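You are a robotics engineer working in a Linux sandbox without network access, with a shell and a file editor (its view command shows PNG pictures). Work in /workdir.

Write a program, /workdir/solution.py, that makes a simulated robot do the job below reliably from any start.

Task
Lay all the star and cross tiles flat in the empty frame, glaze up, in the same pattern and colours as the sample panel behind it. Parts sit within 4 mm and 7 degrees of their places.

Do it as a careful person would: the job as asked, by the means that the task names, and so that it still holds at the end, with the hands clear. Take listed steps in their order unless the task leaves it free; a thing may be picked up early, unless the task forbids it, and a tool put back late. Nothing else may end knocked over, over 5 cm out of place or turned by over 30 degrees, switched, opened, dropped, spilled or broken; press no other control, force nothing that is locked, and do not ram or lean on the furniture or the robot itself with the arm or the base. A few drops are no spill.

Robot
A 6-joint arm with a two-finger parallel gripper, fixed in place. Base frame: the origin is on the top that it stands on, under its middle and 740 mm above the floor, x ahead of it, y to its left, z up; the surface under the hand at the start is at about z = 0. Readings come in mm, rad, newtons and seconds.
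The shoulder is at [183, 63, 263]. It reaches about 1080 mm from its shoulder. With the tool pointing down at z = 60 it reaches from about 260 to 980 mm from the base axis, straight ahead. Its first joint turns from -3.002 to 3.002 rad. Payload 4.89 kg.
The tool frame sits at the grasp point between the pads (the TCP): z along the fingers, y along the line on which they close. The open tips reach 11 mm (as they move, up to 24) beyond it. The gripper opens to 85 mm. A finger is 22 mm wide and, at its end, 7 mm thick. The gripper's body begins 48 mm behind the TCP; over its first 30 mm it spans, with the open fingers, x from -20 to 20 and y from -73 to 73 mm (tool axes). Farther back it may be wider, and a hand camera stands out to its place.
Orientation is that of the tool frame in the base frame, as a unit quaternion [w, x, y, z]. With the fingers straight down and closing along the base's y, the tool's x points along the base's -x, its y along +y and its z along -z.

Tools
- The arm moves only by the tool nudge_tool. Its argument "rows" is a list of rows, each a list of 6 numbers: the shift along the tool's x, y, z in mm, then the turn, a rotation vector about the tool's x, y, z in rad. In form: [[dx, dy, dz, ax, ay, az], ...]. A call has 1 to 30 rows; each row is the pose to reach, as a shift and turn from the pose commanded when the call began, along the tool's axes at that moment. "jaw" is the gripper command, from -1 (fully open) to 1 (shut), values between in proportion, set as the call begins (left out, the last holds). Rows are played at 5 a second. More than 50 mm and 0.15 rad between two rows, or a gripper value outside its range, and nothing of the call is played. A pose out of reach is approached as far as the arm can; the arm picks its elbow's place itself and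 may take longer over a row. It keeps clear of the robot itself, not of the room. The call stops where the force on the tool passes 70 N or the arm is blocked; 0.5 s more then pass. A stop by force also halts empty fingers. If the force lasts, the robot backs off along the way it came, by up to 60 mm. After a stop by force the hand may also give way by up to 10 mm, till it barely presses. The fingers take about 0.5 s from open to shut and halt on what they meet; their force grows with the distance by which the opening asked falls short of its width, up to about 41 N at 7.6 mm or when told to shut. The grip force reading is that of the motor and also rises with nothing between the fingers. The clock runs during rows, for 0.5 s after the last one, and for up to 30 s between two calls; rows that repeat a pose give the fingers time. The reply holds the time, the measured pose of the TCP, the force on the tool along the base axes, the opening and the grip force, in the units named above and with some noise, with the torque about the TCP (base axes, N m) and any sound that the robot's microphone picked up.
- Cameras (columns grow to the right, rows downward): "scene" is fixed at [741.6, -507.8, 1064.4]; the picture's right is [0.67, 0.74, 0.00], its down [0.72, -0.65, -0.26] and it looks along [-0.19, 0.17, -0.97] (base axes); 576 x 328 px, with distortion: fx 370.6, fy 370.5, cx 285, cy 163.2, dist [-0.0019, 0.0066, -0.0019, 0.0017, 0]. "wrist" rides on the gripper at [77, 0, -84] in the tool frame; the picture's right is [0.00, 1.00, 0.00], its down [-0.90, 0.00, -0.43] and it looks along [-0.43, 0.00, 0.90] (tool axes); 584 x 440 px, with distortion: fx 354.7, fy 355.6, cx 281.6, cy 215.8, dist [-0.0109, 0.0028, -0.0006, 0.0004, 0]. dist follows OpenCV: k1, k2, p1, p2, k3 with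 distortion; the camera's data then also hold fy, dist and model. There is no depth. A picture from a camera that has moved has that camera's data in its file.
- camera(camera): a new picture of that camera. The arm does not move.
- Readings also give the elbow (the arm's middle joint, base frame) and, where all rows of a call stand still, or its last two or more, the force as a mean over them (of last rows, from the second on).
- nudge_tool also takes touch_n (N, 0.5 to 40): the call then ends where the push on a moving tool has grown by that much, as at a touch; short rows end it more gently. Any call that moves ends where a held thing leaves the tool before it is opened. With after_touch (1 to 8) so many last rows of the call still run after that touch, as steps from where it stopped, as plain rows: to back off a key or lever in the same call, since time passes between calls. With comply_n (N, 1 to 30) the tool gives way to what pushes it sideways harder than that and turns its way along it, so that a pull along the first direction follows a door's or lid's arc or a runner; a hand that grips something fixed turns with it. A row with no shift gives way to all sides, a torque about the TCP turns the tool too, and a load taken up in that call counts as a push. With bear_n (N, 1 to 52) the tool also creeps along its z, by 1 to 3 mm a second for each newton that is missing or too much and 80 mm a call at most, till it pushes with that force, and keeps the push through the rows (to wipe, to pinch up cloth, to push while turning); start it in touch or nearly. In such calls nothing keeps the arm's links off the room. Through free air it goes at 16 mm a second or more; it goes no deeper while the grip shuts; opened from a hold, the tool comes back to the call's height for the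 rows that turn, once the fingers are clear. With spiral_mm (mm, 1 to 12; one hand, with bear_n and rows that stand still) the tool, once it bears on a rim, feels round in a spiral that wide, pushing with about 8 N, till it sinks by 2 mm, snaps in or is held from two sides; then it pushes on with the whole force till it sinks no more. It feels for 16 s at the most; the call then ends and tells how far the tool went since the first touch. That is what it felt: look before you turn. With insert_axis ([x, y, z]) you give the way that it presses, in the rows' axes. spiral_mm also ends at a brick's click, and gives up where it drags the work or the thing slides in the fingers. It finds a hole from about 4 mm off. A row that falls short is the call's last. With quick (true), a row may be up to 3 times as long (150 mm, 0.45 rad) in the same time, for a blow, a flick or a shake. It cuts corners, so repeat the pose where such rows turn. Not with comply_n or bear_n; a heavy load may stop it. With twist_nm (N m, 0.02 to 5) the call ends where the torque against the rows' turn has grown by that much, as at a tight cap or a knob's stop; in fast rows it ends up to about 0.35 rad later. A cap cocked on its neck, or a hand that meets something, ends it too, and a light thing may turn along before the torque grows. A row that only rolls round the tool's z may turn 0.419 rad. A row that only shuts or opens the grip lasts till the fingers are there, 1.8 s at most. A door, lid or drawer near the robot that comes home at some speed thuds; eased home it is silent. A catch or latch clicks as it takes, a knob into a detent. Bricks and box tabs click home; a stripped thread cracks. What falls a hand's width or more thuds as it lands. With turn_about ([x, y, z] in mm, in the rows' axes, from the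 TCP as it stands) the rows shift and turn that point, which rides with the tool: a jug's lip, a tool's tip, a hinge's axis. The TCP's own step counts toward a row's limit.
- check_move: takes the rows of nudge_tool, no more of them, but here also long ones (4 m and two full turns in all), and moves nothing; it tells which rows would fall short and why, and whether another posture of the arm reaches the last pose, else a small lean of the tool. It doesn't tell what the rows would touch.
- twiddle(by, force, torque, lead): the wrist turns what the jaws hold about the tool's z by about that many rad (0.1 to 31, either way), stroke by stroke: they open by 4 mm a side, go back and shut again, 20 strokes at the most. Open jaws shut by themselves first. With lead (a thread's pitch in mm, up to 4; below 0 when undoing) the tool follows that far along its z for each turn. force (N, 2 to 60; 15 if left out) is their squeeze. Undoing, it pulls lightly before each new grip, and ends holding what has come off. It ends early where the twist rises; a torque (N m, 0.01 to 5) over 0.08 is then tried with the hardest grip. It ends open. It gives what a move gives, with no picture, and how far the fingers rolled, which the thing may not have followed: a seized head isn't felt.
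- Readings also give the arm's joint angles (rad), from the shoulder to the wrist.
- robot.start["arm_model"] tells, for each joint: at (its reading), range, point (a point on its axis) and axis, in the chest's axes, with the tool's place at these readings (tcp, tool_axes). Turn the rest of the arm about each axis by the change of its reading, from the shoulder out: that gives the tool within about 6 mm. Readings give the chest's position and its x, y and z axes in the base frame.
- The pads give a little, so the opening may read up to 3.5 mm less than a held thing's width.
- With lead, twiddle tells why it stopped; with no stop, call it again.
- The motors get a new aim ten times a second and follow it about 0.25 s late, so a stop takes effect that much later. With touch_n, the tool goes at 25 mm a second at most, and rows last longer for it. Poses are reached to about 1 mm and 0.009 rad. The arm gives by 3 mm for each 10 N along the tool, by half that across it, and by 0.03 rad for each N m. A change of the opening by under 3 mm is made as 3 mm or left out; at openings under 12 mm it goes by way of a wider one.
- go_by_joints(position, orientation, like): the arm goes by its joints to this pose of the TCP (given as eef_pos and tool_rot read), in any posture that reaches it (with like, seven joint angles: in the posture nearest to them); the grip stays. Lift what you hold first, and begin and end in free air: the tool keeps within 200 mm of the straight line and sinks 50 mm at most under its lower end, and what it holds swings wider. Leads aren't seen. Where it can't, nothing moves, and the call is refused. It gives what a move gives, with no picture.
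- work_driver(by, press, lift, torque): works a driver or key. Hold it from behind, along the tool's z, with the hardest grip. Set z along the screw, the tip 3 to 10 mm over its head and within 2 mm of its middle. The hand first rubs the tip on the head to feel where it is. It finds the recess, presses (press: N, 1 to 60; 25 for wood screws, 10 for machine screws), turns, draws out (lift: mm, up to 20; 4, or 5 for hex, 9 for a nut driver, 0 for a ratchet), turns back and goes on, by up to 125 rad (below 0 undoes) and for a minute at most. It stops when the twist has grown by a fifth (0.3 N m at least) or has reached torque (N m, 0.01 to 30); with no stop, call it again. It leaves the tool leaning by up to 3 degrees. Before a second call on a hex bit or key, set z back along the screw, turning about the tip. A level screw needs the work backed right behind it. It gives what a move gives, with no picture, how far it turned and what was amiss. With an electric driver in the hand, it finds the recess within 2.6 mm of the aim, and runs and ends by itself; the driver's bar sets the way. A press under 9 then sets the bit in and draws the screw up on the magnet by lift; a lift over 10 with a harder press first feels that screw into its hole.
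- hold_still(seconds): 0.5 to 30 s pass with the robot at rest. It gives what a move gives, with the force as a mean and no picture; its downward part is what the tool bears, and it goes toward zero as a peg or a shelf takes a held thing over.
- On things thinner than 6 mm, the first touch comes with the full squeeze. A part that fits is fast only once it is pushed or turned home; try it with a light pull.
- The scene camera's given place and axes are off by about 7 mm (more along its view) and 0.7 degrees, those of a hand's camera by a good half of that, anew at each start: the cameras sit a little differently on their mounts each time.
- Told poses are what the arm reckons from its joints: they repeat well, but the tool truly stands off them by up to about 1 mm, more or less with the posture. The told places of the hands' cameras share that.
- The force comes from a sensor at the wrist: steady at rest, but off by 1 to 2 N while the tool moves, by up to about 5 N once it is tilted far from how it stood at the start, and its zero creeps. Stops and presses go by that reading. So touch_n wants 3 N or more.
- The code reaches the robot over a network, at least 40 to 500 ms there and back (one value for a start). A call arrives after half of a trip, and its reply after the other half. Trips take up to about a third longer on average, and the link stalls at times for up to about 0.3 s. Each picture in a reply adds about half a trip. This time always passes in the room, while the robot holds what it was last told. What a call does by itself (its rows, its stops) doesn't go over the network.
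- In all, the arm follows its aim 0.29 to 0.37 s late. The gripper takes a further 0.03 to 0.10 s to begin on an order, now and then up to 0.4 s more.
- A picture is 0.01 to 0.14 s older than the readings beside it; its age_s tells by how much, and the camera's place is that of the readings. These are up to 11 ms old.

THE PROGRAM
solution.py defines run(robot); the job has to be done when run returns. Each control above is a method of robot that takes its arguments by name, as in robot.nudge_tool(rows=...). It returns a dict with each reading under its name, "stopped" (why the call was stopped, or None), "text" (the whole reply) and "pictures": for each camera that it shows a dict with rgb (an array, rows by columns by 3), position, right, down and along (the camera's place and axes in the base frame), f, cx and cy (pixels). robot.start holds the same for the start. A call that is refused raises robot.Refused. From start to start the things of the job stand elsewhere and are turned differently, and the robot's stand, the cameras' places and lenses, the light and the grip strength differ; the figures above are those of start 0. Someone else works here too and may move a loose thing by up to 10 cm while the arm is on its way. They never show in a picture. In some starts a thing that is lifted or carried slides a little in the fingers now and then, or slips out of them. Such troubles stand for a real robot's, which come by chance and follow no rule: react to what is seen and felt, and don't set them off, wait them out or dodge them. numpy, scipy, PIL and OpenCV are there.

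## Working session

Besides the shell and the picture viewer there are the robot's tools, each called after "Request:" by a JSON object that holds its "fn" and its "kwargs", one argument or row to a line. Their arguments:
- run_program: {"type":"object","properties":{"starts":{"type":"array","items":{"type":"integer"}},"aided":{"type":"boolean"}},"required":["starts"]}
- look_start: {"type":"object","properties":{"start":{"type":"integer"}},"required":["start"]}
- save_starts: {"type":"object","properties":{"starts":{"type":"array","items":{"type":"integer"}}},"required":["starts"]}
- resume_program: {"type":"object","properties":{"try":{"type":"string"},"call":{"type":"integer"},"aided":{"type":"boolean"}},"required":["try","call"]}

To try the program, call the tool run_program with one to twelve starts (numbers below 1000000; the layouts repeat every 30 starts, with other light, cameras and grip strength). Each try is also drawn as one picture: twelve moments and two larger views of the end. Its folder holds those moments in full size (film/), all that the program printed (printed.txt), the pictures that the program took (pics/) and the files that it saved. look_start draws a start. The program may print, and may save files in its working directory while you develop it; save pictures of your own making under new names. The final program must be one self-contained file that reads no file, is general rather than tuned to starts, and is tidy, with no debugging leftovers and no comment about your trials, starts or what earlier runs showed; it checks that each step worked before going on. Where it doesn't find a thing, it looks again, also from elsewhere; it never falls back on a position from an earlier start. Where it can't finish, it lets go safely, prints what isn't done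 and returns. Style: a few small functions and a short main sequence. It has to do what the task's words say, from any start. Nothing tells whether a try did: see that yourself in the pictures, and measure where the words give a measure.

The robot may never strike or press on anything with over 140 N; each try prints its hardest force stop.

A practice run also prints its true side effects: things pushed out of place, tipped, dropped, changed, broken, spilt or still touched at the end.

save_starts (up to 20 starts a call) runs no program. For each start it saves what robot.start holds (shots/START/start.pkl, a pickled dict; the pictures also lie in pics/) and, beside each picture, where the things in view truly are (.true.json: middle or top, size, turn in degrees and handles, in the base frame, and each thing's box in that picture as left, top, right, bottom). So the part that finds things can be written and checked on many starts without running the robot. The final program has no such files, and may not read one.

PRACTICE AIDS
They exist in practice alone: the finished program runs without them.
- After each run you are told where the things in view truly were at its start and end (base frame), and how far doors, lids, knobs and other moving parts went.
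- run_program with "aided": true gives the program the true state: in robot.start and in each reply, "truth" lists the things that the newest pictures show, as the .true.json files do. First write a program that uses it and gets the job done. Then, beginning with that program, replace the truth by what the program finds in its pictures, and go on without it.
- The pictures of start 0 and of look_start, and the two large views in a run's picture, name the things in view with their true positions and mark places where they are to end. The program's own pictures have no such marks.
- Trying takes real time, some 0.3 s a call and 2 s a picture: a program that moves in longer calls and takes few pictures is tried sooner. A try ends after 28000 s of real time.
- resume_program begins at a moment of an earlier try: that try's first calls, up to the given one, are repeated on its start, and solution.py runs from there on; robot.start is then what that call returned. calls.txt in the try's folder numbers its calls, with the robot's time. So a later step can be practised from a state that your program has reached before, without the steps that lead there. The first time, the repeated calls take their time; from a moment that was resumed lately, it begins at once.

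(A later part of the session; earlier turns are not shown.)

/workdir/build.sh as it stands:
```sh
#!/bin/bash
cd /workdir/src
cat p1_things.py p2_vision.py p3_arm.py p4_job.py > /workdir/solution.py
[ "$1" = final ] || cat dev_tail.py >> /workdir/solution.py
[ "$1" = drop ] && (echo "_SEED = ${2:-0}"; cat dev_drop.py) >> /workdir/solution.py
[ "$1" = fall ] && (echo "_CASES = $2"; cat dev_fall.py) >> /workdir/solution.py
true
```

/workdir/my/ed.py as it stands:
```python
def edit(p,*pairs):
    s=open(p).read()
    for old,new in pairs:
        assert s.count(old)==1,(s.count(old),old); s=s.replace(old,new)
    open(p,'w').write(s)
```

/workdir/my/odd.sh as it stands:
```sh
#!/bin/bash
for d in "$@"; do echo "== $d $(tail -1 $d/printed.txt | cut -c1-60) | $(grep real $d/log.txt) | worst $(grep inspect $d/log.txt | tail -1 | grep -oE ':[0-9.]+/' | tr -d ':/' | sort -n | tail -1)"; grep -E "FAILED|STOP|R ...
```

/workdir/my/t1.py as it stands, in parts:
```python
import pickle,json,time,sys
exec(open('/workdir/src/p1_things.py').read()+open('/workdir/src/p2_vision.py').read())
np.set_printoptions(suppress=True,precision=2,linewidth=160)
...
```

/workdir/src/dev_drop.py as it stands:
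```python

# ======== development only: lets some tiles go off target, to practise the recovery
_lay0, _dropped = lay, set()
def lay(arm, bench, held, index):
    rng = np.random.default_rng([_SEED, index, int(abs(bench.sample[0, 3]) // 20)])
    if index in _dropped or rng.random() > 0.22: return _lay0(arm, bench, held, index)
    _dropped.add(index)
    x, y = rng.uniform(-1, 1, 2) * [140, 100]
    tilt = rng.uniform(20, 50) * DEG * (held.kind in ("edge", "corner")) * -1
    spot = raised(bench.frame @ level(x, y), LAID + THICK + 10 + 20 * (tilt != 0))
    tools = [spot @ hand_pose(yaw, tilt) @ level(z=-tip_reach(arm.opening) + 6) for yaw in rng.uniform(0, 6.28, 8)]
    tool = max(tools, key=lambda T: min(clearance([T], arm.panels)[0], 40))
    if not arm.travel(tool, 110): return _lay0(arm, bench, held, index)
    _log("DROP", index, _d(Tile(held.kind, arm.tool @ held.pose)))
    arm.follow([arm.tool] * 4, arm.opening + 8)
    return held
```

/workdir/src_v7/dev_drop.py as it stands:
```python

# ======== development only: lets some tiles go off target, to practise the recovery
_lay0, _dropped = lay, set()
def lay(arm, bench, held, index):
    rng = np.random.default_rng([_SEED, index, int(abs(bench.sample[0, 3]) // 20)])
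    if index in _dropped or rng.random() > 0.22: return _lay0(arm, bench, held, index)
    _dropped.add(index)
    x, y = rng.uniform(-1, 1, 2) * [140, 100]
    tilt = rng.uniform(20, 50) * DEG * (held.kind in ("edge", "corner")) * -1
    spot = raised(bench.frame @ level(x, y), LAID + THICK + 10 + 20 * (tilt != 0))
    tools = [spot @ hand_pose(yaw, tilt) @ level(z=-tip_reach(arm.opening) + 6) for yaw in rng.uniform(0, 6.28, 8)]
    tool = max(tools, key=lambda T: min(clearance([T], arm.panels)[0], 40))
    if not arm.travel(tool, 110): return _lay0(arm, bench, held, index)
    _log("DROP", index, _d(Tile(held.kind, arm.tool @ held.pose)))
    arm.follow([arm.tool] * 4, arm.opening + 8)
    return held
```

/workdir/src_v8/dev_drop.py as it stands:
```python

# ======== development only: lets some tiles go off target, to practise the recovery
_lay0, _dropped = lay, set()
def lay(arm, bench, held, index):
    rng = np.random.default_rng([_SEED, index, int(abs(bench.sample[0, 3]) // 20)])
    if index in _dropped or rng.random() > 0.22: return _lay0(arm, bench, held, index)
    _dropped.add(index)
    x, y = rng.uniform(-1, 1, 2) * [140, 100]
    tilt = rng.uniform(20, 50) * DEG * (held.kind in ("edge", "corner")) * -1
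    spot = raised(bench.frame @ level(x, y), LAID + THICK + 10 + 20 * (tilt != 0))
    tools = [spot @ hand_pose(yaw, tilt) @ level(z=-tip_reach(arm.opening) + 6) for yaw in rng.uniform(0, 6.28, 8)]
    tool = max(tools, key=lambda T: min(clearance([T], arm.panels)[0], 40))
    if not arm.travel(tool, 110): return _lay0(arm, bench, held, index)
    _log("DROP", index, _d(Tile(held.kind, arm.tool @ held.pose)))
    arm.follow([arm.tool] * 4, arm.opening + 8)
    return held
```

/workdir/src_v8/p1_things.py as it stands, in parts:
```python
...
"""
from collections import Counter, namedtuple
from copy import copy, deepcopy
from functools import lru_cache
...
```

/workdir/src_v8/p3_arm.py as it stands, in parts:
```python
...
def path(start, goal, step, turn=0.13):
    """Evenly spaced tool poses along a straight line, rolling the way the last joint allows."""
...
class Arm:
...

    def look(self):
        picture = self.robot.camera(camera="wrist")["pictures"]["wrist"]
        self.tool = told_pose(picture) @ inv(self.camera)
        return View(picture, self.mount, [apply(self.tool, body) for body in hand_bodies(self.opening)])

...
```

```bash
cd /workdir && python - <<'E'
import sys; sys.path.insert(0,'my'); from ed import edit
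edit('src/p3_arm.py',('''    def look(self):
        picture''','''    def look(self):
        """A wrist view, taken once the arm is at rest, as a picture is older than the pose told with it."""
        time.sleep(0.35)
        picture'''))
edit('src/p1_things.py',('''from collections import Counter, namedtuple
''','''import time
from collections import Counter, namedtuple
'''))
E
./build.sh final && python my/lint.py && ./build.sh
```

```text
long matches 28
1668 lines
```

Request:
{"fn": "run_program", "kwargs": {
  "starts": [129,120,121,122,123,124,125,127,128,130]
}}

```text
start 129: the program ran to its end; ended at 560 s after 356 calls; force stops 0; side effects: none; picture: runs/034_start129/film.png
truly, at the start (base frame, mm): tile frame middle [184.0, 566.0, 13.0], turned 45.0 degrees; corner tile middle [9.0, 603.0, 7.0], turned 41.0 degrees; corner tile middle [28.0, 677.0, 7.0], turned 24.0 degrees; corner tile middle [107.0, 682.0, 7.0], turned 37.0 degrees; corner tile middle [113.0, 762.0, 7.0], turned 55.0 degrees; edge tile middle [344.0, 715.0, 7.0], turned 25.0 degrees; edge tile middle [279.0, 795.0, 7.0], turned 57.0 degrees; edge tile middle [183.0, 817.0, 7.0], turned 41.0 degrees; edge tile middle [430.0, 823.0, 7.0], turned 75.0 degrees; edge tile middle [351.0, 874.0, 7.0], turned 37.0 degrees; edge tile middle [207.0, 974.0, 7.0], turned 27.0 degrees; white star tile middle [-73.0, 354.0, 7.0], turned 49.0 degrees; yellow star tile middle [103.0, 356.0, 7.0], turned 38.0 degrees; blue star tile middle [-80.0, 526.0, 7.0], turned 55.0 degrees; blue star tile middle [0.0, 270.0, 7.0], turned 30.0 degrees; yellow star tile middle [-193.0, 573.0, 7.0], turned 105.0 degrees
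truly, at the end (base frame, mm): tile frame middle [184.0, 566.0, 13.0], turned 45.0 degrees; corner tile middle [299.0, 594.0, 23.0], turned 135.0 degrees; corner tile middle [213.0, 679.0, 23.0], turned -135.0 degrees; corner tile middle [155.0, 451.0, 23.0], turned 45.0 degrees; corner tile middle [70.0, 538.0, 23.0], turned -45.0 degrees; edge tile middle [113.0, 495.0, 23.0], turned -45.0 degrees; edge tile middle [113.0, 580.0, 23.0], turned -135.0 degrees; edge tile middle [198.0, 495.0, 23.0], turned 44.0 degrees; edge tile middle [169.0, 637.0, 23.0], turned -135.0 degrees; edge tile middle [255.0, 552.0, 23.0], turned 45.0 degrees; edge tile middle [255.0, 637.0, 23.0], turned 135.0 degrees; white star tile middle [155.0, 482.0, 23.0], turned 45.0 degrees; yellow star tile middle [155.0, 596.0, 23.0], turned 45.0 degrees; blue star tile middle [269.0, 594.0, 23.0], turned 45.0 degrees; blue star tile middle [99.0, 537.0, 23.0], turned 45.0 degrees; yellow star tile middle [212.0, 537.0, 23.0], turned 45.0 degrees
All tiles lie in the frame as in the sample.

start 120: the program ran to its end; ended at 622 s after 356 calls; force stops 0; side effects: none; picture: runs/034_start120/film.png
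truly, at the start (base frame, mm): tile frame middle [542.0, -233.0, 13.0], turned 0.0 degrees; corner tile middle [417.0, -47.0, 7.0], turned -16.0 degrees; corner tile middle [498.0, -92.0, 7.0], turned 12.0 degrees; corner tile middle [571.0, -81.0, 7.0], turned 14.0 degrees; corner tile middle [634.0, -82.0, 7.0], turned -7.0 degrees; edge tile middle [754.0, -231.0, 7.0], turned -10.0 degrees; edge tile middle [743.0, -134.0, 7.0], turned -5.0 degrees; edge tile middle [732.0, -27.0, 7.0], turned 9.0 degrees; edge tile middle [851.0, -218.0, 7.0], turned 17.0 degrees; edge tile middle [900.0, -132.0, 7.0], turned 11.0 degrees; edge tile middle [849.0, -48.0, 7.0], turned -74.0 degrees; white star tile middle [187.0, -188.0, 7.0], turned -3.0 degrees; yellow star tile middle [328.0, -373.0, 7.0], turned -11.0 degrees; blue star tile middle [314.0, -84.0, 7.0], turned 9.0 degrees; blue star tile middle [187.0, -334.0, 7.0], turned -7.0 degrees; white star tile middle [305.0, -247.0, 7.0], turned 17.0 degrees
truly, at the end (base frame, mm): tile frame middle [542.0, -233.0, 13.0], turned 0.0 degrees; corner tile middle [643.0, -172.0, 23.0], turned -179.0 degrees; corner tile middle [643.0, -294.0, 23.0], turned 89.0 degrees; corner tile middle [441.0, -294.0, 23.0], turned 0.0 degrees; corner tile middle [441.0, -172.0, 23.0], turned -89.0 degrees; edge tile middle [441.0, -233.0, 23.0], turned -90.0 degrees; edge tile middle [502.0, -294.0, 23.0], turned 0.0 degrees; edge tile middle [581.0, -294.0, 23.0], turned 0.0 degrees; edge tile middle [502.0, -173.0, 23.0], turned 180.0 degrees; edge tile middle [642.0, -233.0, 23.0], turned 90.0 degrees; edge tile middle [582.0, -173.0, 23.0], turned -180.0 degrees; white star tile middle [462.0, -275.0, 23.0], turned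 0.0 degrees; yellow star tile middle [542.0, -192.0, 23.0], turned 45.0 degrees; blue star tile middle [622.0, -274.0, 23.0], turned 0.0 degrees; blue star tile middle [462.0, -194.0, 23.0], turned 45.0 degrees; yellow star tile middle [542.0, -274.0, 23.0], turned 0.0 degrees
All tiles lie in the frame as in the sample.

start 121: the program ran to its end; ended at 672 s after 368 calls; force stops 0; side effects: none; picture: runs/034_start121/film.png
truly, at the start (base frame, mm): tile frame middle [567.0, -183.0, 13.0], turned -44.0 degrees; corner tile middle [595.0, -9.0, 7.0], turned -56.0 degrees; corner tile middle [651.0, -52.0, 7.0], turned -40.0 degrees; corner tile middle [725.0, -72.0, 7.0], turned -23.0 degrees; corner tile middle [793.0, -134.0, 7.0], turned -58.0 degrees; edge tile middle [745.0, -302.0, 7.0], turned -42.0 degrees; edge tile middle [786.0, -253.0, 7.0], turned -34.0 degrees; edge tile middle [852.0, -212.0, 7.0], turned -42.0 degrees; edge tile middle [761.0, -440.0, 7.0], turned -32.0 degrees; edge tile middle [860.0, -417.0, 7.0], turned -46.0 degrees; edge tile middle [902.0, -349.0, 7.0], turned -141.0 degrees; white star tile middle [369.0, 67.0, 7.0], turned -42.0 degrees; yellow star tile middle [361.0, -231.0, 7.0], turned -75.0 degrees; blue star tile middle [548.0, 92.0, 7.0], turned -16.0 degrees; blue star tile middle [247.0, -77.0, 7.0], turned -68.0 degrees; yellow star tile middle [425.0, 191.0, 7.0], turned -17.0 degrees
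truly, at the end (base frame, mm): tile frame middle [567.0, -183.0, 13.0], turned -44.0 degrees; corner tile middle [681.0, -210.0, 23.0], turned 137.0 degrees; corner tile middle [596.0, -295.0, 23.0], turned 46.0 degrees; corner tile middle [452.0, -155.0, 23.0], turned -45.0 degrees; corner tile middle [537.0, -67.0, 23.0], turned -135.0 degrees; edge tile middle [495.0, -113.0, 23.0], turned -135.0 degrees; edge tile middle [497.0, -198.0, 23.0], turned -44.0 degrees; edge tile middle [554.0, -253.0, 23.0], turned -44.0 degrees; edge tile middle [580.0, -112.0, 23.0], turned 136.0 degrees; edge tile middle [638.0, -252.0, 23.0], turned 45.0 degrees; edge tile middle [637.0, -167.0, 23.0], turned 136.0 degrees; white star tile middle [481.0, -155.0, 23.0], turned -45.0 degrees; yellow star tile middle [595.0, -153.0, 23.0], turned -44.0 degrees; blue star tile middle [596.0, -266.0, 23.0], turned -44.0 degrees; blue star tile middle [539.0, -98.0, 23.0], turned -44.0 degrees; yellow star tile middle [540.0, -211.0, 23.0], turned -44.0 degrees
All tiles lie in the frame as in the sample.

start 122: the program ran to its end; ended at 595 s after 365 calls; force stops 0; side effects: none; picture: runs/034_start122/film.png
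truly, at the start (base frame, mm): tile frame middle [278.0, -537.0, 13.0], turned -94.0 degrees; corner tile middle [433.0, -427.0, 7.0], turned -64.0 degrees; corner tile middle [470.0, -502.0, 7.0], turned -103.0 degrees; corner tile middle [428.0, -581.0, 7.0], turned -78.0 degrees; corner tile middle [427.0, -654.0, 7.0], turned -88.0 degrees; edge tile middle [313.0, -739.0, 7.0], turned -83.0 degrees; edge tile middle [377.0, -740.0, 7.0], turned -100.0 degrees; edge tile middle [500.0, -744.0, 7.0], turned -107.0 degrees; edge tile middle [266.0, -901.0, 7.0], turned -74.0 degrees; edge tile middle [374.0, -872.0, 7.0], turned -115.0 degrees; edge tile middle [511.0, -864.0, 7.0], turned -68.0 degrees; white star tile middle [302.0, -191.0, 7.0], turned -84.0 degrees; yellow star tile middle [200.0, -318.0, 7.0], turned -106.0 degrees; blue star tile middle [458.0, -345.0, 7.0], turned -86.0 degrees; blue star tile middle [190.0, -161.0, 7.0], turned -103.0 degrees; yellow star tile middle [448.0, -178.0, 7.0], turned -68.0 degrees
truly, at the end (base frame, mm): tile frame middle [278.0, -537.0, 13.0], turned -94.0 degrees; corner tile middle [210.0, -634.0, 23.0], turned -5.0 degrees; corner tile middle [330.0, -641.0, 23.0], turned 85.0 degrees; corner tile middle [225.0, -432.0, 23.0], turned -95.0 degrees; corner tile middle [345.0, -441.0, 23.0], turned 176.0 degrees; edge tile middle [221.0, -493.0, 23.0], turned -94.0 degrees; edge tile middle [285.0, -437.0, 23.0], turned 176.0 degrees; edge tile middle [215.0, -572.0, 23.0], turned -94.0 degrees; edge tile middle [335.0, -580.0, 23.0], turned 86.0 degrees; edge tile middle [342.0, -500.0, 23.0], turned 86.0 degrees; edge tile middle [271.0, -637.0, 23.0], turned -4.0 degrees; white star tile middle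 [244.0, -454.0, 23.0], turned -94.0 degrees; yellow star tile middle [316.0, -539.0, 23.0], turned -94.0 degrees; blue star tile middle [232.0, -614.0, 23.0], turned -139.0 degrees; blue star tile middle [323.0, -460.0, 23.0], turned -94.0 degrees; yellow star tile middle [238.0, -533.0, 23.0], turned -95.0 degrees
All tiles lie in the frame as in the sample.

start 123: the program ran to its end; ended at 547 s after 334 calls; force stops 0; side effects: none; picture: runs/034_start123/film.png
truly, at the start (base frame, mm): tile frame middle [527.0, 227.0, 13.0], turned 4.0 degrees; corner tile middle [407.0, 394.0, 7.0], turned -43.0 degrees; corner tile middle [483.0, 374.0, 7.0], turned -9.0 degrees; corner tile middle [579.0, 390.0, 7.0], turned 133.0 degrees; corner tile middle [666.0, 407.0, 7.0], turned 10.0 degrees; edge tile middle [765.0, 170.0, 7.0], turned -177.0 degrees; edge tile middle [732.0, 274.0, 7.0], turned 11.0 degrees; edge tile middle [745.0, 356.0, 7.0], turned -7.0 degrees; edge tile middle [836.0, 268.0, 7.0], turned -4.0 degrees; edge tile middle [897.0, 336.0, 7.0], turned -3.0 degrees; edge tile middle [831.0, 502.0, 7.0], turned -5.0 degrees; white star tile middle [208.0, 255.0, 7.0], turned 6.0 degrees; yellow star tile middle [317.0, 135.0, 7.0], turned -15.0 degrees; blue star tile middle [315.0, 370.0, 7.0], turned 17.0 degrees; blue star tile middle [200.0, 137.0, 7.0], turned -4.0 degrees; yellow star tile middle [180.0, 421.0, 7.0], turned -1.0 degrees
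truly, at the end (base frame, mm): tile frame middle [527.0, 227.0, 13.0], turned 4.0 degrees; corner tile middle [624.0, 294.0, 23.0], turned -176.0 degrees; corner tile middle [631.0, 173.0, 23.0], turned 94.0 degrees; corner tile middle [430.0, 161.0, 23.0], turned 4.0 degrees; corner tile middle [423.0, 282.0, 23.0], turned -87.0 degrees; edge tile middle [484.0, 285.0, 23.0], turned -176.0 degrees; edge tile middle [427.0, 222.0, 23.0], turned -87.0 degrees; edge tile middle [490.0, 165.0, 23.0], turned 4.0 degrees; edge tile middle [571.0, 170.0, 23.0], turned 3.0 degrees; edge tile middle [564.0, 289.0, 23.0], turned -176.0 degrees; edge tile middle [627.0, 234.0, 23.0], turned 93.0 degrees; white star tile middle [448.0, 182.0, 23.0], turned -41.0 degrees; yellow star tile middle [524.0, 268.0, 23.0], turned 4.0 degrees; blue star tile middle [609.0, 193.0, 23.0], turned 4.0 degrees; blue star tile middle [445.0, 263.0, 23.0], turned 4.0 degrees; yellow star tile middle [529.0, 188.0, 23.0], turned -42.0 degrees
All tiles lie in the frame as in the sample.

start 124: the program ran to its end; ended at 697 s after 361 calls; force stops 0; side effects: none; picture: runs/034_start124/film.png
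truly, at the start (base frame, mm): tile frame middle [533.0, -269.0, 13.0], turned 2.0 degrees; corner tile middle [424.0, -64.0, 7.0], turned -15.0 degrees; corner tile middle [503.0, -87.0, 7.0], turned -135.0 degrees; corner tile middle [648.0, -129.0, 7.0], turned 7.0 degrees; corner tile middle [589.0, -40.0, 7.0], turned -35.0 degrees; edge tile middle [744.0, -220.0, 7.0], turned 8.0 degrees; edge tile middle [756.0, -128.0, 7.0], turned -11.0 degrees; edge tile middle [757.0, -22.0, 7.0], turned 14.0 degrees; edge tile middle [852.0, -226.0, 7.0], turned -8.0 degrees; edge tile middle [892.0, -116.0, 7.0], turned 19.0 degrees; edge tile middle [862.0, -37.0, 7.0], turned 13.0 degrees; white star tile middle [205.0, -186.0, 7.0], turned 2.0 degrees; yellow star tile middle [313.0, -351.0, 7.0], turned -24.0 degrees; blue star tile middle [322.0, -55.0, 7.0], turned 18.0 degrees; blue star tile middle [173.0, -289.0, 7.0], turned -11.0 degrees; yellow star tile middle [205.0, -82.0, 7.0], turned 5.0 degrees
truly, at the end (base frame, mm): tile frame middle [533.0, -269.0, 13.0], turned 2.0 degrees; corner tile middle [632.0, -205.0, 23.0], turned -177.0 degrees; corner tile middle [637.0, -326.0, 23.0], turned 92.0 degrees; corner tile middle [431.0, -214.0, 23.0], turned -88.0 degrees; corner tile middle [435.0, -333.0, 23.0], turned 2.0 degrees; edge tile middle [433.0, -273.0, 23.0], turned -88.0 degrees; edge tile middle [497.0, -331.0, 23.0], turned 2.0 degrees; edge tile middle [577.0, -329.0, 23.0], turned 2.0 degrees; edge tile middle [492.0, -210.0, 23.0], turned -178.0 degrees; edge tile middle [572.0, -207.0, 23.0], turned -178.0 degrees; edge tile middle [634.0, -265.0, 23.0], turned 92.0 degrees; white star tile middle [455.0, -313.0, 23.0], turned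 2.0 degrees; yellow star tile middle [534.0, -228.0, 23.0], turned 2.0 degrees; blue star tile middle [617.0, -307.0, 23.0], turned 2.0 degrees; blue star tile middle [452.0, -234.0, 23.0], turned 47.0 degrees; yellow star tile middle [536.0, -310.0, 23.0], turned 3.0 degrees
All tiles lie in the frame as in the sample.

start 125: the program ran to its end; ended at 559 s after 339 calls; force stops 0; side effects: none; picture: runs/034_start125/film.png
truly, at the start (base frame, mm): tile frame middle [184.0, 566.0, 13.0], turned 45.0 degrees; corner tile middle [-8.0, 606.0, 7.0], turned 54.0 degrees; corner tile middle [55.0, 655.0, 7.0], turned 71.0 degrees; corner tile middle [96.0, 703.0, 7.0], turned 63.0 degrees; corner tile middle [149.0, 757.0, 7.0], turned 140.0 degrees; edge tile middle [403.0, 718.0, 7.0], turned 85.0 degrees; edge tile middle [273.0, 798.0, 7.0], turned 28.0 degrees; edge tile middle [208.0, 848.0, 7.0], turned 29.0 degrees; edge tile middle [456.0, 806.0, 7.0], turned 77.0 degrees; edge tile middle [398.0, 883.0, 7.0], turned 51.0 degrees; edge tile middle [326.0, 938.0, 7.0], turned 74.0 degrees; white star tile middle [-77.0, 367.0, 7.0], turned 42.0 degrees; yellow star tile middle [64.0, 362.0, 7.0], turned 45.0 degrees; blue star tile middle [-81.0, 525.0, 7.0], turned 56.0 degrees; blue star tile middle [-19.0, 244.0, 7.0], turned 27.0 degrees; yellow star tile middle [-201.0, 450.0, 7.0], turned 68.0 degrees
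truly, at the end (base frame, mm): tile frame middle [184.0, 566.0, 13.0], turned 45.0 degrees; corner tile middle [212.0, 679.0, 23.0], turned -135.0 degrees; corner tile middle [297.0, 594.0, 23.0], turned 135.0 degrees; corner tile middle [155.0, 451.0, 23.0], turned 45.0 degrees; corner tile middle [70.0, 538.0, 23.0], turned -44.0 degrees; edge tile middle [113.0, 579.0, 23.0], turned -135.0 degrees; edge tile middle [113.0, 495.0, 23.0], turned -45.0 degrees; edge tile middle [198.0, 494.0, 23.0], turned 45.0 degrees; edge tile middle [170.0, 637.0, 23.0], turned -135.0 degrees; edge tile middle [255.0, 550.0, 23.0], turned 45.0 degrees; edge tile middle [254.0, 636.0, 23.0], turned 136.0 degrees; white star tile middle [155.0, 480.0, 23.0], turned 0.0 degrees; yellow star tile middle [155.0, 594.0, 23.0], turned 45.0 degrees; blue star tile middle [268.0, 594.0, 23.0], turned 45.0 degrees; blue star tile middle [99.0, 537.0, 23.0], turned 0.0 degrees; yellow star tile middle [211.0, 536.0, 23.0], turned 45.0 degrees
All tiles lie in the frame as in the sample.

start 127: the program ran to its end; ended at 578 s after 345 calls; force stops 0; side effects: none; picture: runs/034_start127/film.png
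truly, at the start (base frame, mm): tile frame middle [525.0, -248.0, 13.0], turned 3.0 degrees; corner tile middle [422.0, -75.0, 7.0], turned 0.0 degrees; corner tile middle [487.0, -57.0, 7.0], turned 114.0 degrees; corner tile middle [564.0, -78.0, 7.0], turned -25.0 degrees; corner tile middle [637.0, -74.0, 7.0], turned -2.0 degrees; edge tile middle [756.0, -265.0, 7.0], turned -6.0 degrees; edge tile middle [738.0, -130.0, 7.0], turned -34.0 degrees; edge tile middle [762.0, 12.0, 7.0], turned 26.0 degrees; edge tile middle [868.0, -291.0, 7.0], turned 21.0 degrees; edge tile middle [903.0, -136.0, 7.0], turned 12.0 degrees; edge tile middle [772.0, 87.0, 7.0], turned -8.0 degrees; white star tile middle [176.0, -192.0, 7.0], turned 4.0 degrees; yellow star tile middle [317.0, -320.0, 7.0], turned -18.0 degrees; blue star tile middle [332.0, -73.0, 7.0], turned -7.0 degrees; blue star tile middle [178.0, -300.0, 7.0], turned -12.0 degrees; yellow star tile middle [216.0, -43.0, 7.0], turned 28.0 degrees
truly, at the end (base frame, mm): tile frame middle [525.0, -248.0, 13.0], turned 3.0 degrees; corner tile middle [623.0, -183.0, 23.0], turned -177.0 degrees; corner tile middle [629.0, -304.0, 23.0], turned 93.0 degrees; corner tile middle [428.0, -314.0, 23.0], turned 3.0 degrees; corner tile middle [421.0, -192.0, 23.0], turned -88.0 degrees; edge tile middle [483.0, -190.0, 23.0], turned -177.0 degrees; edge tile middle [426.0, -252.0, 23.0], turned -87.0 degrees; edge tile middle [488.0, -310.0, 23.0], turned 3.0 degrees; edge tile middle [562.0, -186.0, 23.0], turned -177.0 degrees; edge tile middle [568.0, -306.0, 23.0], turned 3.0 degrees; edge tile middle [626.0, -243.0, 23.0], turned 93.0 degrees; white star tile middle [448.0, -292.0, 23.0], turned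 48.0 degrees; yellow star tile middle [524.0, -206.0, 23.0], turned 3.0 degrees; blue star tile middle [608.0, -285.0, 23.0], turned 2.0 degrees; blue star tile middle [445.0, -211.0, 23.0], turned 3.0 degrees; yellow star tile middle [527.0, -287.0, 23.0], turned 48.0 degrees
All tiles lie in the frame as in the sample.

start 128: the program ran to its end; ended at 553 s after 341 calls; force stops 0; side effects: none; picture: runs/034_start128/film.png
truly, at the start (base frame, mm): tile frame middle [478.0, 210.0, 13.0], turned -1.0 degrees; corner tile middle [345.0, 407.0, 7.0], turned 26.0 degrees; corner tile middle [424.0, 395.0, 7.0], turned 47.0 degrees; corner tile middle [523.0, 377.0, 7.0], turned -64.0 degrees; corner tile middle [593.0, 357.0, 7.0], turned -6.0 degrees; edge tile middle [698.0, 264.0, 7.0], turned 10.0 degrees; edge tile middle [680.0, 341.0, 7.0], turned 1.0 degrees; edge tile middle [668.0, 437.0, 7.0], turned 40.0 degrees; edge tile middle [840.0, 233.0, 7.0], turned 2.0 degrees; edge tile middle [805.0, 311.0, 7.0], turned -17.0 degrees; edge tile middle [824.0, 445.0, 7.0], turned -23.0 degrees; white star tile middle [110.0, 259.0, 7.0], turned 2.0 degrees; yellow star tile middle [344.0, 32.0, 7.0], turned 1.0 degrees; blue star tile middle [263.0, 366.0, 7.0], turned 0.0 degrees; blue star tile middle [234.0, 118.0, 7.0], turned 29.0 degrees; yellow star tile middle [155.0, 465.0, 7.0], turned 3.0 degrees
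truly, at the end (base frame, mm): tile frame middle [478.0, 210.0, 13.0], turned -1.0 degrees; corner tile middle [580.0, 266.0, 23.0], turned 177.0 degrees; corner tile middle [577.0, 145.0, 23.0], turned 89.0 degrees; corner tile middle [380.0, 273.0, 23.0], turned -92.0 degrees; corner tile middle [377.0, 152.0, 23.0], turned -1.0 degrees; edge tile middle [378.0, 212.0, 23.0], turned -91.0 degrees; edge tile middle [436.0, 151.0, 23.0], turned -2.0 degrees; edge tile middle [516.0, 149.0, 23.0], turned -2.0 degrees; edge tile middle [520.0, 268.0, 23.0], turned 179.0 degrees; edge tile middle [440.0, 271.0, 23.0], turned 179.0 degrees; edge tile middle [578.0, 207.0, 23.0], turned 88.0 degrees; white star tile middle [397.0, 172.0, 23.0], turned -46.0 degrees; yellow star tile middle [479.0, 249.0, 23.0], turned 43.0 degrees; blue star tile middle [400.0, 250.0, 23.0], turned -2.0 degrees; blue star tile middle [556.0, 167.0, 23.0], turned 44.0 degrees; yellow star tile middle [478.0, 170.0, 23.0], turned -47.0 degrees
All tiles lie in the frame as in the sample.

start 130: the program ran to its end; ended at 592 s after 347 calls; force stops 0; side effects: none; picture: runs/034_start130/film.png
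truly, at the start (base frame, mm): tile frame middle [524.0, 210.0, 13.0], turned 0.0 degrees; corner tile middle [435.0, 396.0, 7.0], turned 3.0 degrees; corner tile middle [489.0, 384.0, 7.0], turned 0.0 degrees; corner tile middle [546.0, 395.0, 7.0], turned -163.0 degrees; corner tile middle [629.0, 379.0, 7.0], turned 126.0 degrees; edge tile middle [741.0, 246.0, 7.0], turned -10.0 degrees; edge tile middle [750.0, 313.0, 7.0], turned 10.0 degrees; edge tile middle [720.0, 389.0, 7.0], turned 171.0 degrees; edge tile middle [865.0, 258.0, 7.0], turned -30.0 degrees; edge tile middle [868.0, 338.0, 7.0], turned 5.0 degrees; edge tile middle [747.0, 500.0, 7.0], turned -18.0 degrees; white star tile middle [185.0, 256.0, 7.0], turned 8.0 degrees; blue star tile middle [329.0, 398.0, 7.0], turned 5.0 degrees; blue star tile middle [205.0, 73.0, 7.0], turned 13.0 degrees; yellow star tile middle [215.0, 402.0, 7.0], turned -8.0 degrees; white star tile middle [291.0, 285.0, 7.0], turned 8.0 degrees
truly, at the end (base frame, mm): tile frame middle [524.0, 210.0, 13.0], turned 0.0 degrees; corner tile middle [422.0, 150.0, 23.0], turned 1.0 degrees; corner tile middle [625.0, 151.0, 23.0], turned 91.0 degrees; corner tile middle [624.0, 271.0, 23.0], turned -179.0 degrees; corner tile middle [422.0, 269.0, 23.0], turned -90.0 degrees; edge tile middle [423.0, 210.0, 23.0], turned -89.0 degrees; edge tile middle [483.0, 150.0, 23.0], turned 0.0 degrees; edge tile middle [563.0, 151.0, 23.0], turned 0.0 degrees; edge tile middle [483.0, 269.0, 23.0], turned -179.0 degrees; edge tile middle [563.0, 270.0, 23.0], turned -179.0 degrees; edge tile middle [623.0, 211.0, 23.0], turned 89.0 degrees; white star tile middle [444.0, 170.0, 23.0], turned -44.0 degrees; yellow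 star tile middle [522.0, 250.0, 23.0], turned 1.0 degrees; blue star tile middle [603.0, 170.0, 23.0], turned -45.0 degrees; blue star tile middle [444.0, 250.0, 23.0], turned 46.0 degrees; yellow star tile middle [522.0, 171.0, 23.0], turned -44.0 degrees
All tiles lie in the frame as in the sample.
```

```bash
cd /workdir && W=170 my/odd.sh runs/034_*; head -1 runs/034_start129/log.txt; grep -c inspect runs/034_*/log.txt
```

```text
== runs/034_start120 All tiles lie in the frame as in the sample. | [356 621s] real 758 cpu 24 | worst 1.5
== runs/034_start121 All tiles lie in the frame as in the sample. | [368 671s] real 804 cpu 28 | worst 1.3
[246 469s] STOP row 7: the held thing left the tool [577.0, -127.6, 61.6] [0.1, 0.8, -0.1] 63.3
[247 470s]   LAY FAILED 14 63.3
[249 472s] LOOK_FOR [ 577.  -127.4   61.5] {'blue': 1} -> {} ['corner@[536.1 -47.9  30. ] y-142.5 s0.0', 'blue@[568.  -18.5  30.4] y15.4 s30.1']
[276 518s] CLOSE blue@[568.6 -17.6  29.5] y18.0 s30.2 -> blue@[568.2 -17.5  28.4] y18.0 s29.5
[325 604s] STOP row 5: the held thing left the tool [472.9, -95.4, 61.1] [0.0, -0.4, 0.0] 63.3
[326 605s]   LAY FAILED 15 63.3
[328 608s] LOOK_FOR [472.9 -95.4  61. ] {'blue': 1} -> {} ['blue@[380.7 -87.2  14. ] y19.2 s0.0']
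== runs/034_start122 All tiles lie in the frame as in the sample. | [365 594s] real 734 cpu 27 | worst 1.8
[90 151s]   grasp FAILED [ 317.3 -738.    79.6]
[92 153s] CLOSE edge@[ 293.  -740.6   14. ] y-83.3 s0.0 -> None
[340 560s] STOP row 6: the held thing left the tool [353.8, -337.3, 61.1] [0.0, -0.5, -0.1] 63.3
[341 562s]   LAY FAILED 13 63.3
[343 563s] LOOK_FOR [ 353.8 -337.2   61. ] {'yellow': 1} -> {} ['yellow@[ 395.8 -266.5   14. ] y7.1 s0.0']
== runs/034_start123 All tiles lie in the frame as in the sample. | [334 546s] real 691 cpu 24 | worst 1.7
== runs/034_start124 All tiles lie in the frame as in the sample. | [361 696s] real 810 cpu 27 | worst 2.8
[22 54s] CLOSE corner@[ 631.9 -150.2   14. ] y7.4 s0.0 -> None
[24 58s] LOOK_FOR [ 644.7 -133.6   14. ] {'corner': 1} -> {} ['edge@[761.9 -41.   14. ] y14.4 s0.0', 'edge@[ 752.5 -147.    14. ] y-11.0 s0.0', 'edge@[ 746.  -239.1   14.
== runs/034_start125 All tiles lie in the frame as in the sample. | [339 559s] real 710 cpu 24 | worst 1.6
[71 112s] CLOSE corner@[ -4.1 579.4  14. ] y54.1 s0.0 -> None
== runs/034_start127 All tiles lie in the frame as in the sample. | [345 577s] real 708 cpu 27 | worst 1.9
[150 260s]   grasp FAILED [ 841.  -393.8   75.5]
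[152 261s] CLOSE cross@[ 841.3 -394.    14. ] y2.3 s0.0 -> None
[154 265s] LOOK_FOR [ 841.3 -394.    14. ] {'cross': 1} -> {} ['edge@[ 874.2 -310.3   14. ] y20.9 s0.0', 'cross@[ 795.3 -338.7   14. ] y1.4 s0.0']
== runs/034_start128 All tiles lie in the frame as in the sample. | [341 552s] real 677 cpu 25 | worst 2.0
== runs/034_start129 All tiles lie in the frame as in the sample. | [356 560s] real 711 cpu 25 | worst 1.7
[31 57s] STOP row 10: touch [141.7, 447.0, 50.6] [0.2, 0.2, 0.7] 9.8
== runs/034_start130 All tiles lie in the frame as in the sample. | [347 591s] real 721 cpu 25 | worst 1.7
[74 136s]   grasp FAILED [558.8 394.8  82.4]
[76 138s] CLOSE corner@[557.8 419.6  14. ] y-162.7 s0.0 -> None
[8 14s] calib [ 6.9 -1.9  2.6  1.2  7.2  2.5] [184.1 566.3   0. ] 44.75 0.95 4
runs/034_start120/log.txt:2
runs/034_start121/log.txt:3
runs/034_start122/log.txt:2
runs/034_start123/log.txt:2
runs/034_start124/log.txt:2
runs/034_start125/log.txt:2
runs/034_start127/log.txt:1
runs/034_start128/log.txt:1
runs/034_start129/log.txt:2
runs/034_start130/log.txt:2
```

```bash
cd /workdir && ./build.sh final && python my/lint.py && cp -r src src_v9 && grep -nE "open\(|pickle|truth|start [0-9]|_log|TODO|debug|runs/|import " solution.py; tail -15 solution.py; python -m pyflakes solution.py 2>&1 | head
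```

```text
long matches 28
1668 lines
7:import time
8:from collections import Counter, namedtuple
9:from copy import copy, deepcopy
10:from functools import lru_cache
11:from itertools import islice, product, takewhile
13:import cv2
14:import numpy as np
15:from numpy.linalg import inv, norm
16:from scipy import fft
17:from scipy.ndimage import gaussian_filter1d
18:from scipy.optimize import minimize
19:from scipy.spatial.transform import Rotation
        print("Not done: these tiles aren't in their places:", ", ".join(undone))
    else:
        print("All tiles lie in the frame as in the sample.")


def run(robot):
    arm, bench = Arm(robot), None
    try:
        bench = Bench(find_frame(arm))
        read_sample(arm, bench)
        lay_panel(arm, bench)
    except (Stuck, robot.Refused) as reason:
        print("Stopped:", reason)
    withdraw(arm)
    report(bench)
python3.13: No module named pyflakes
```

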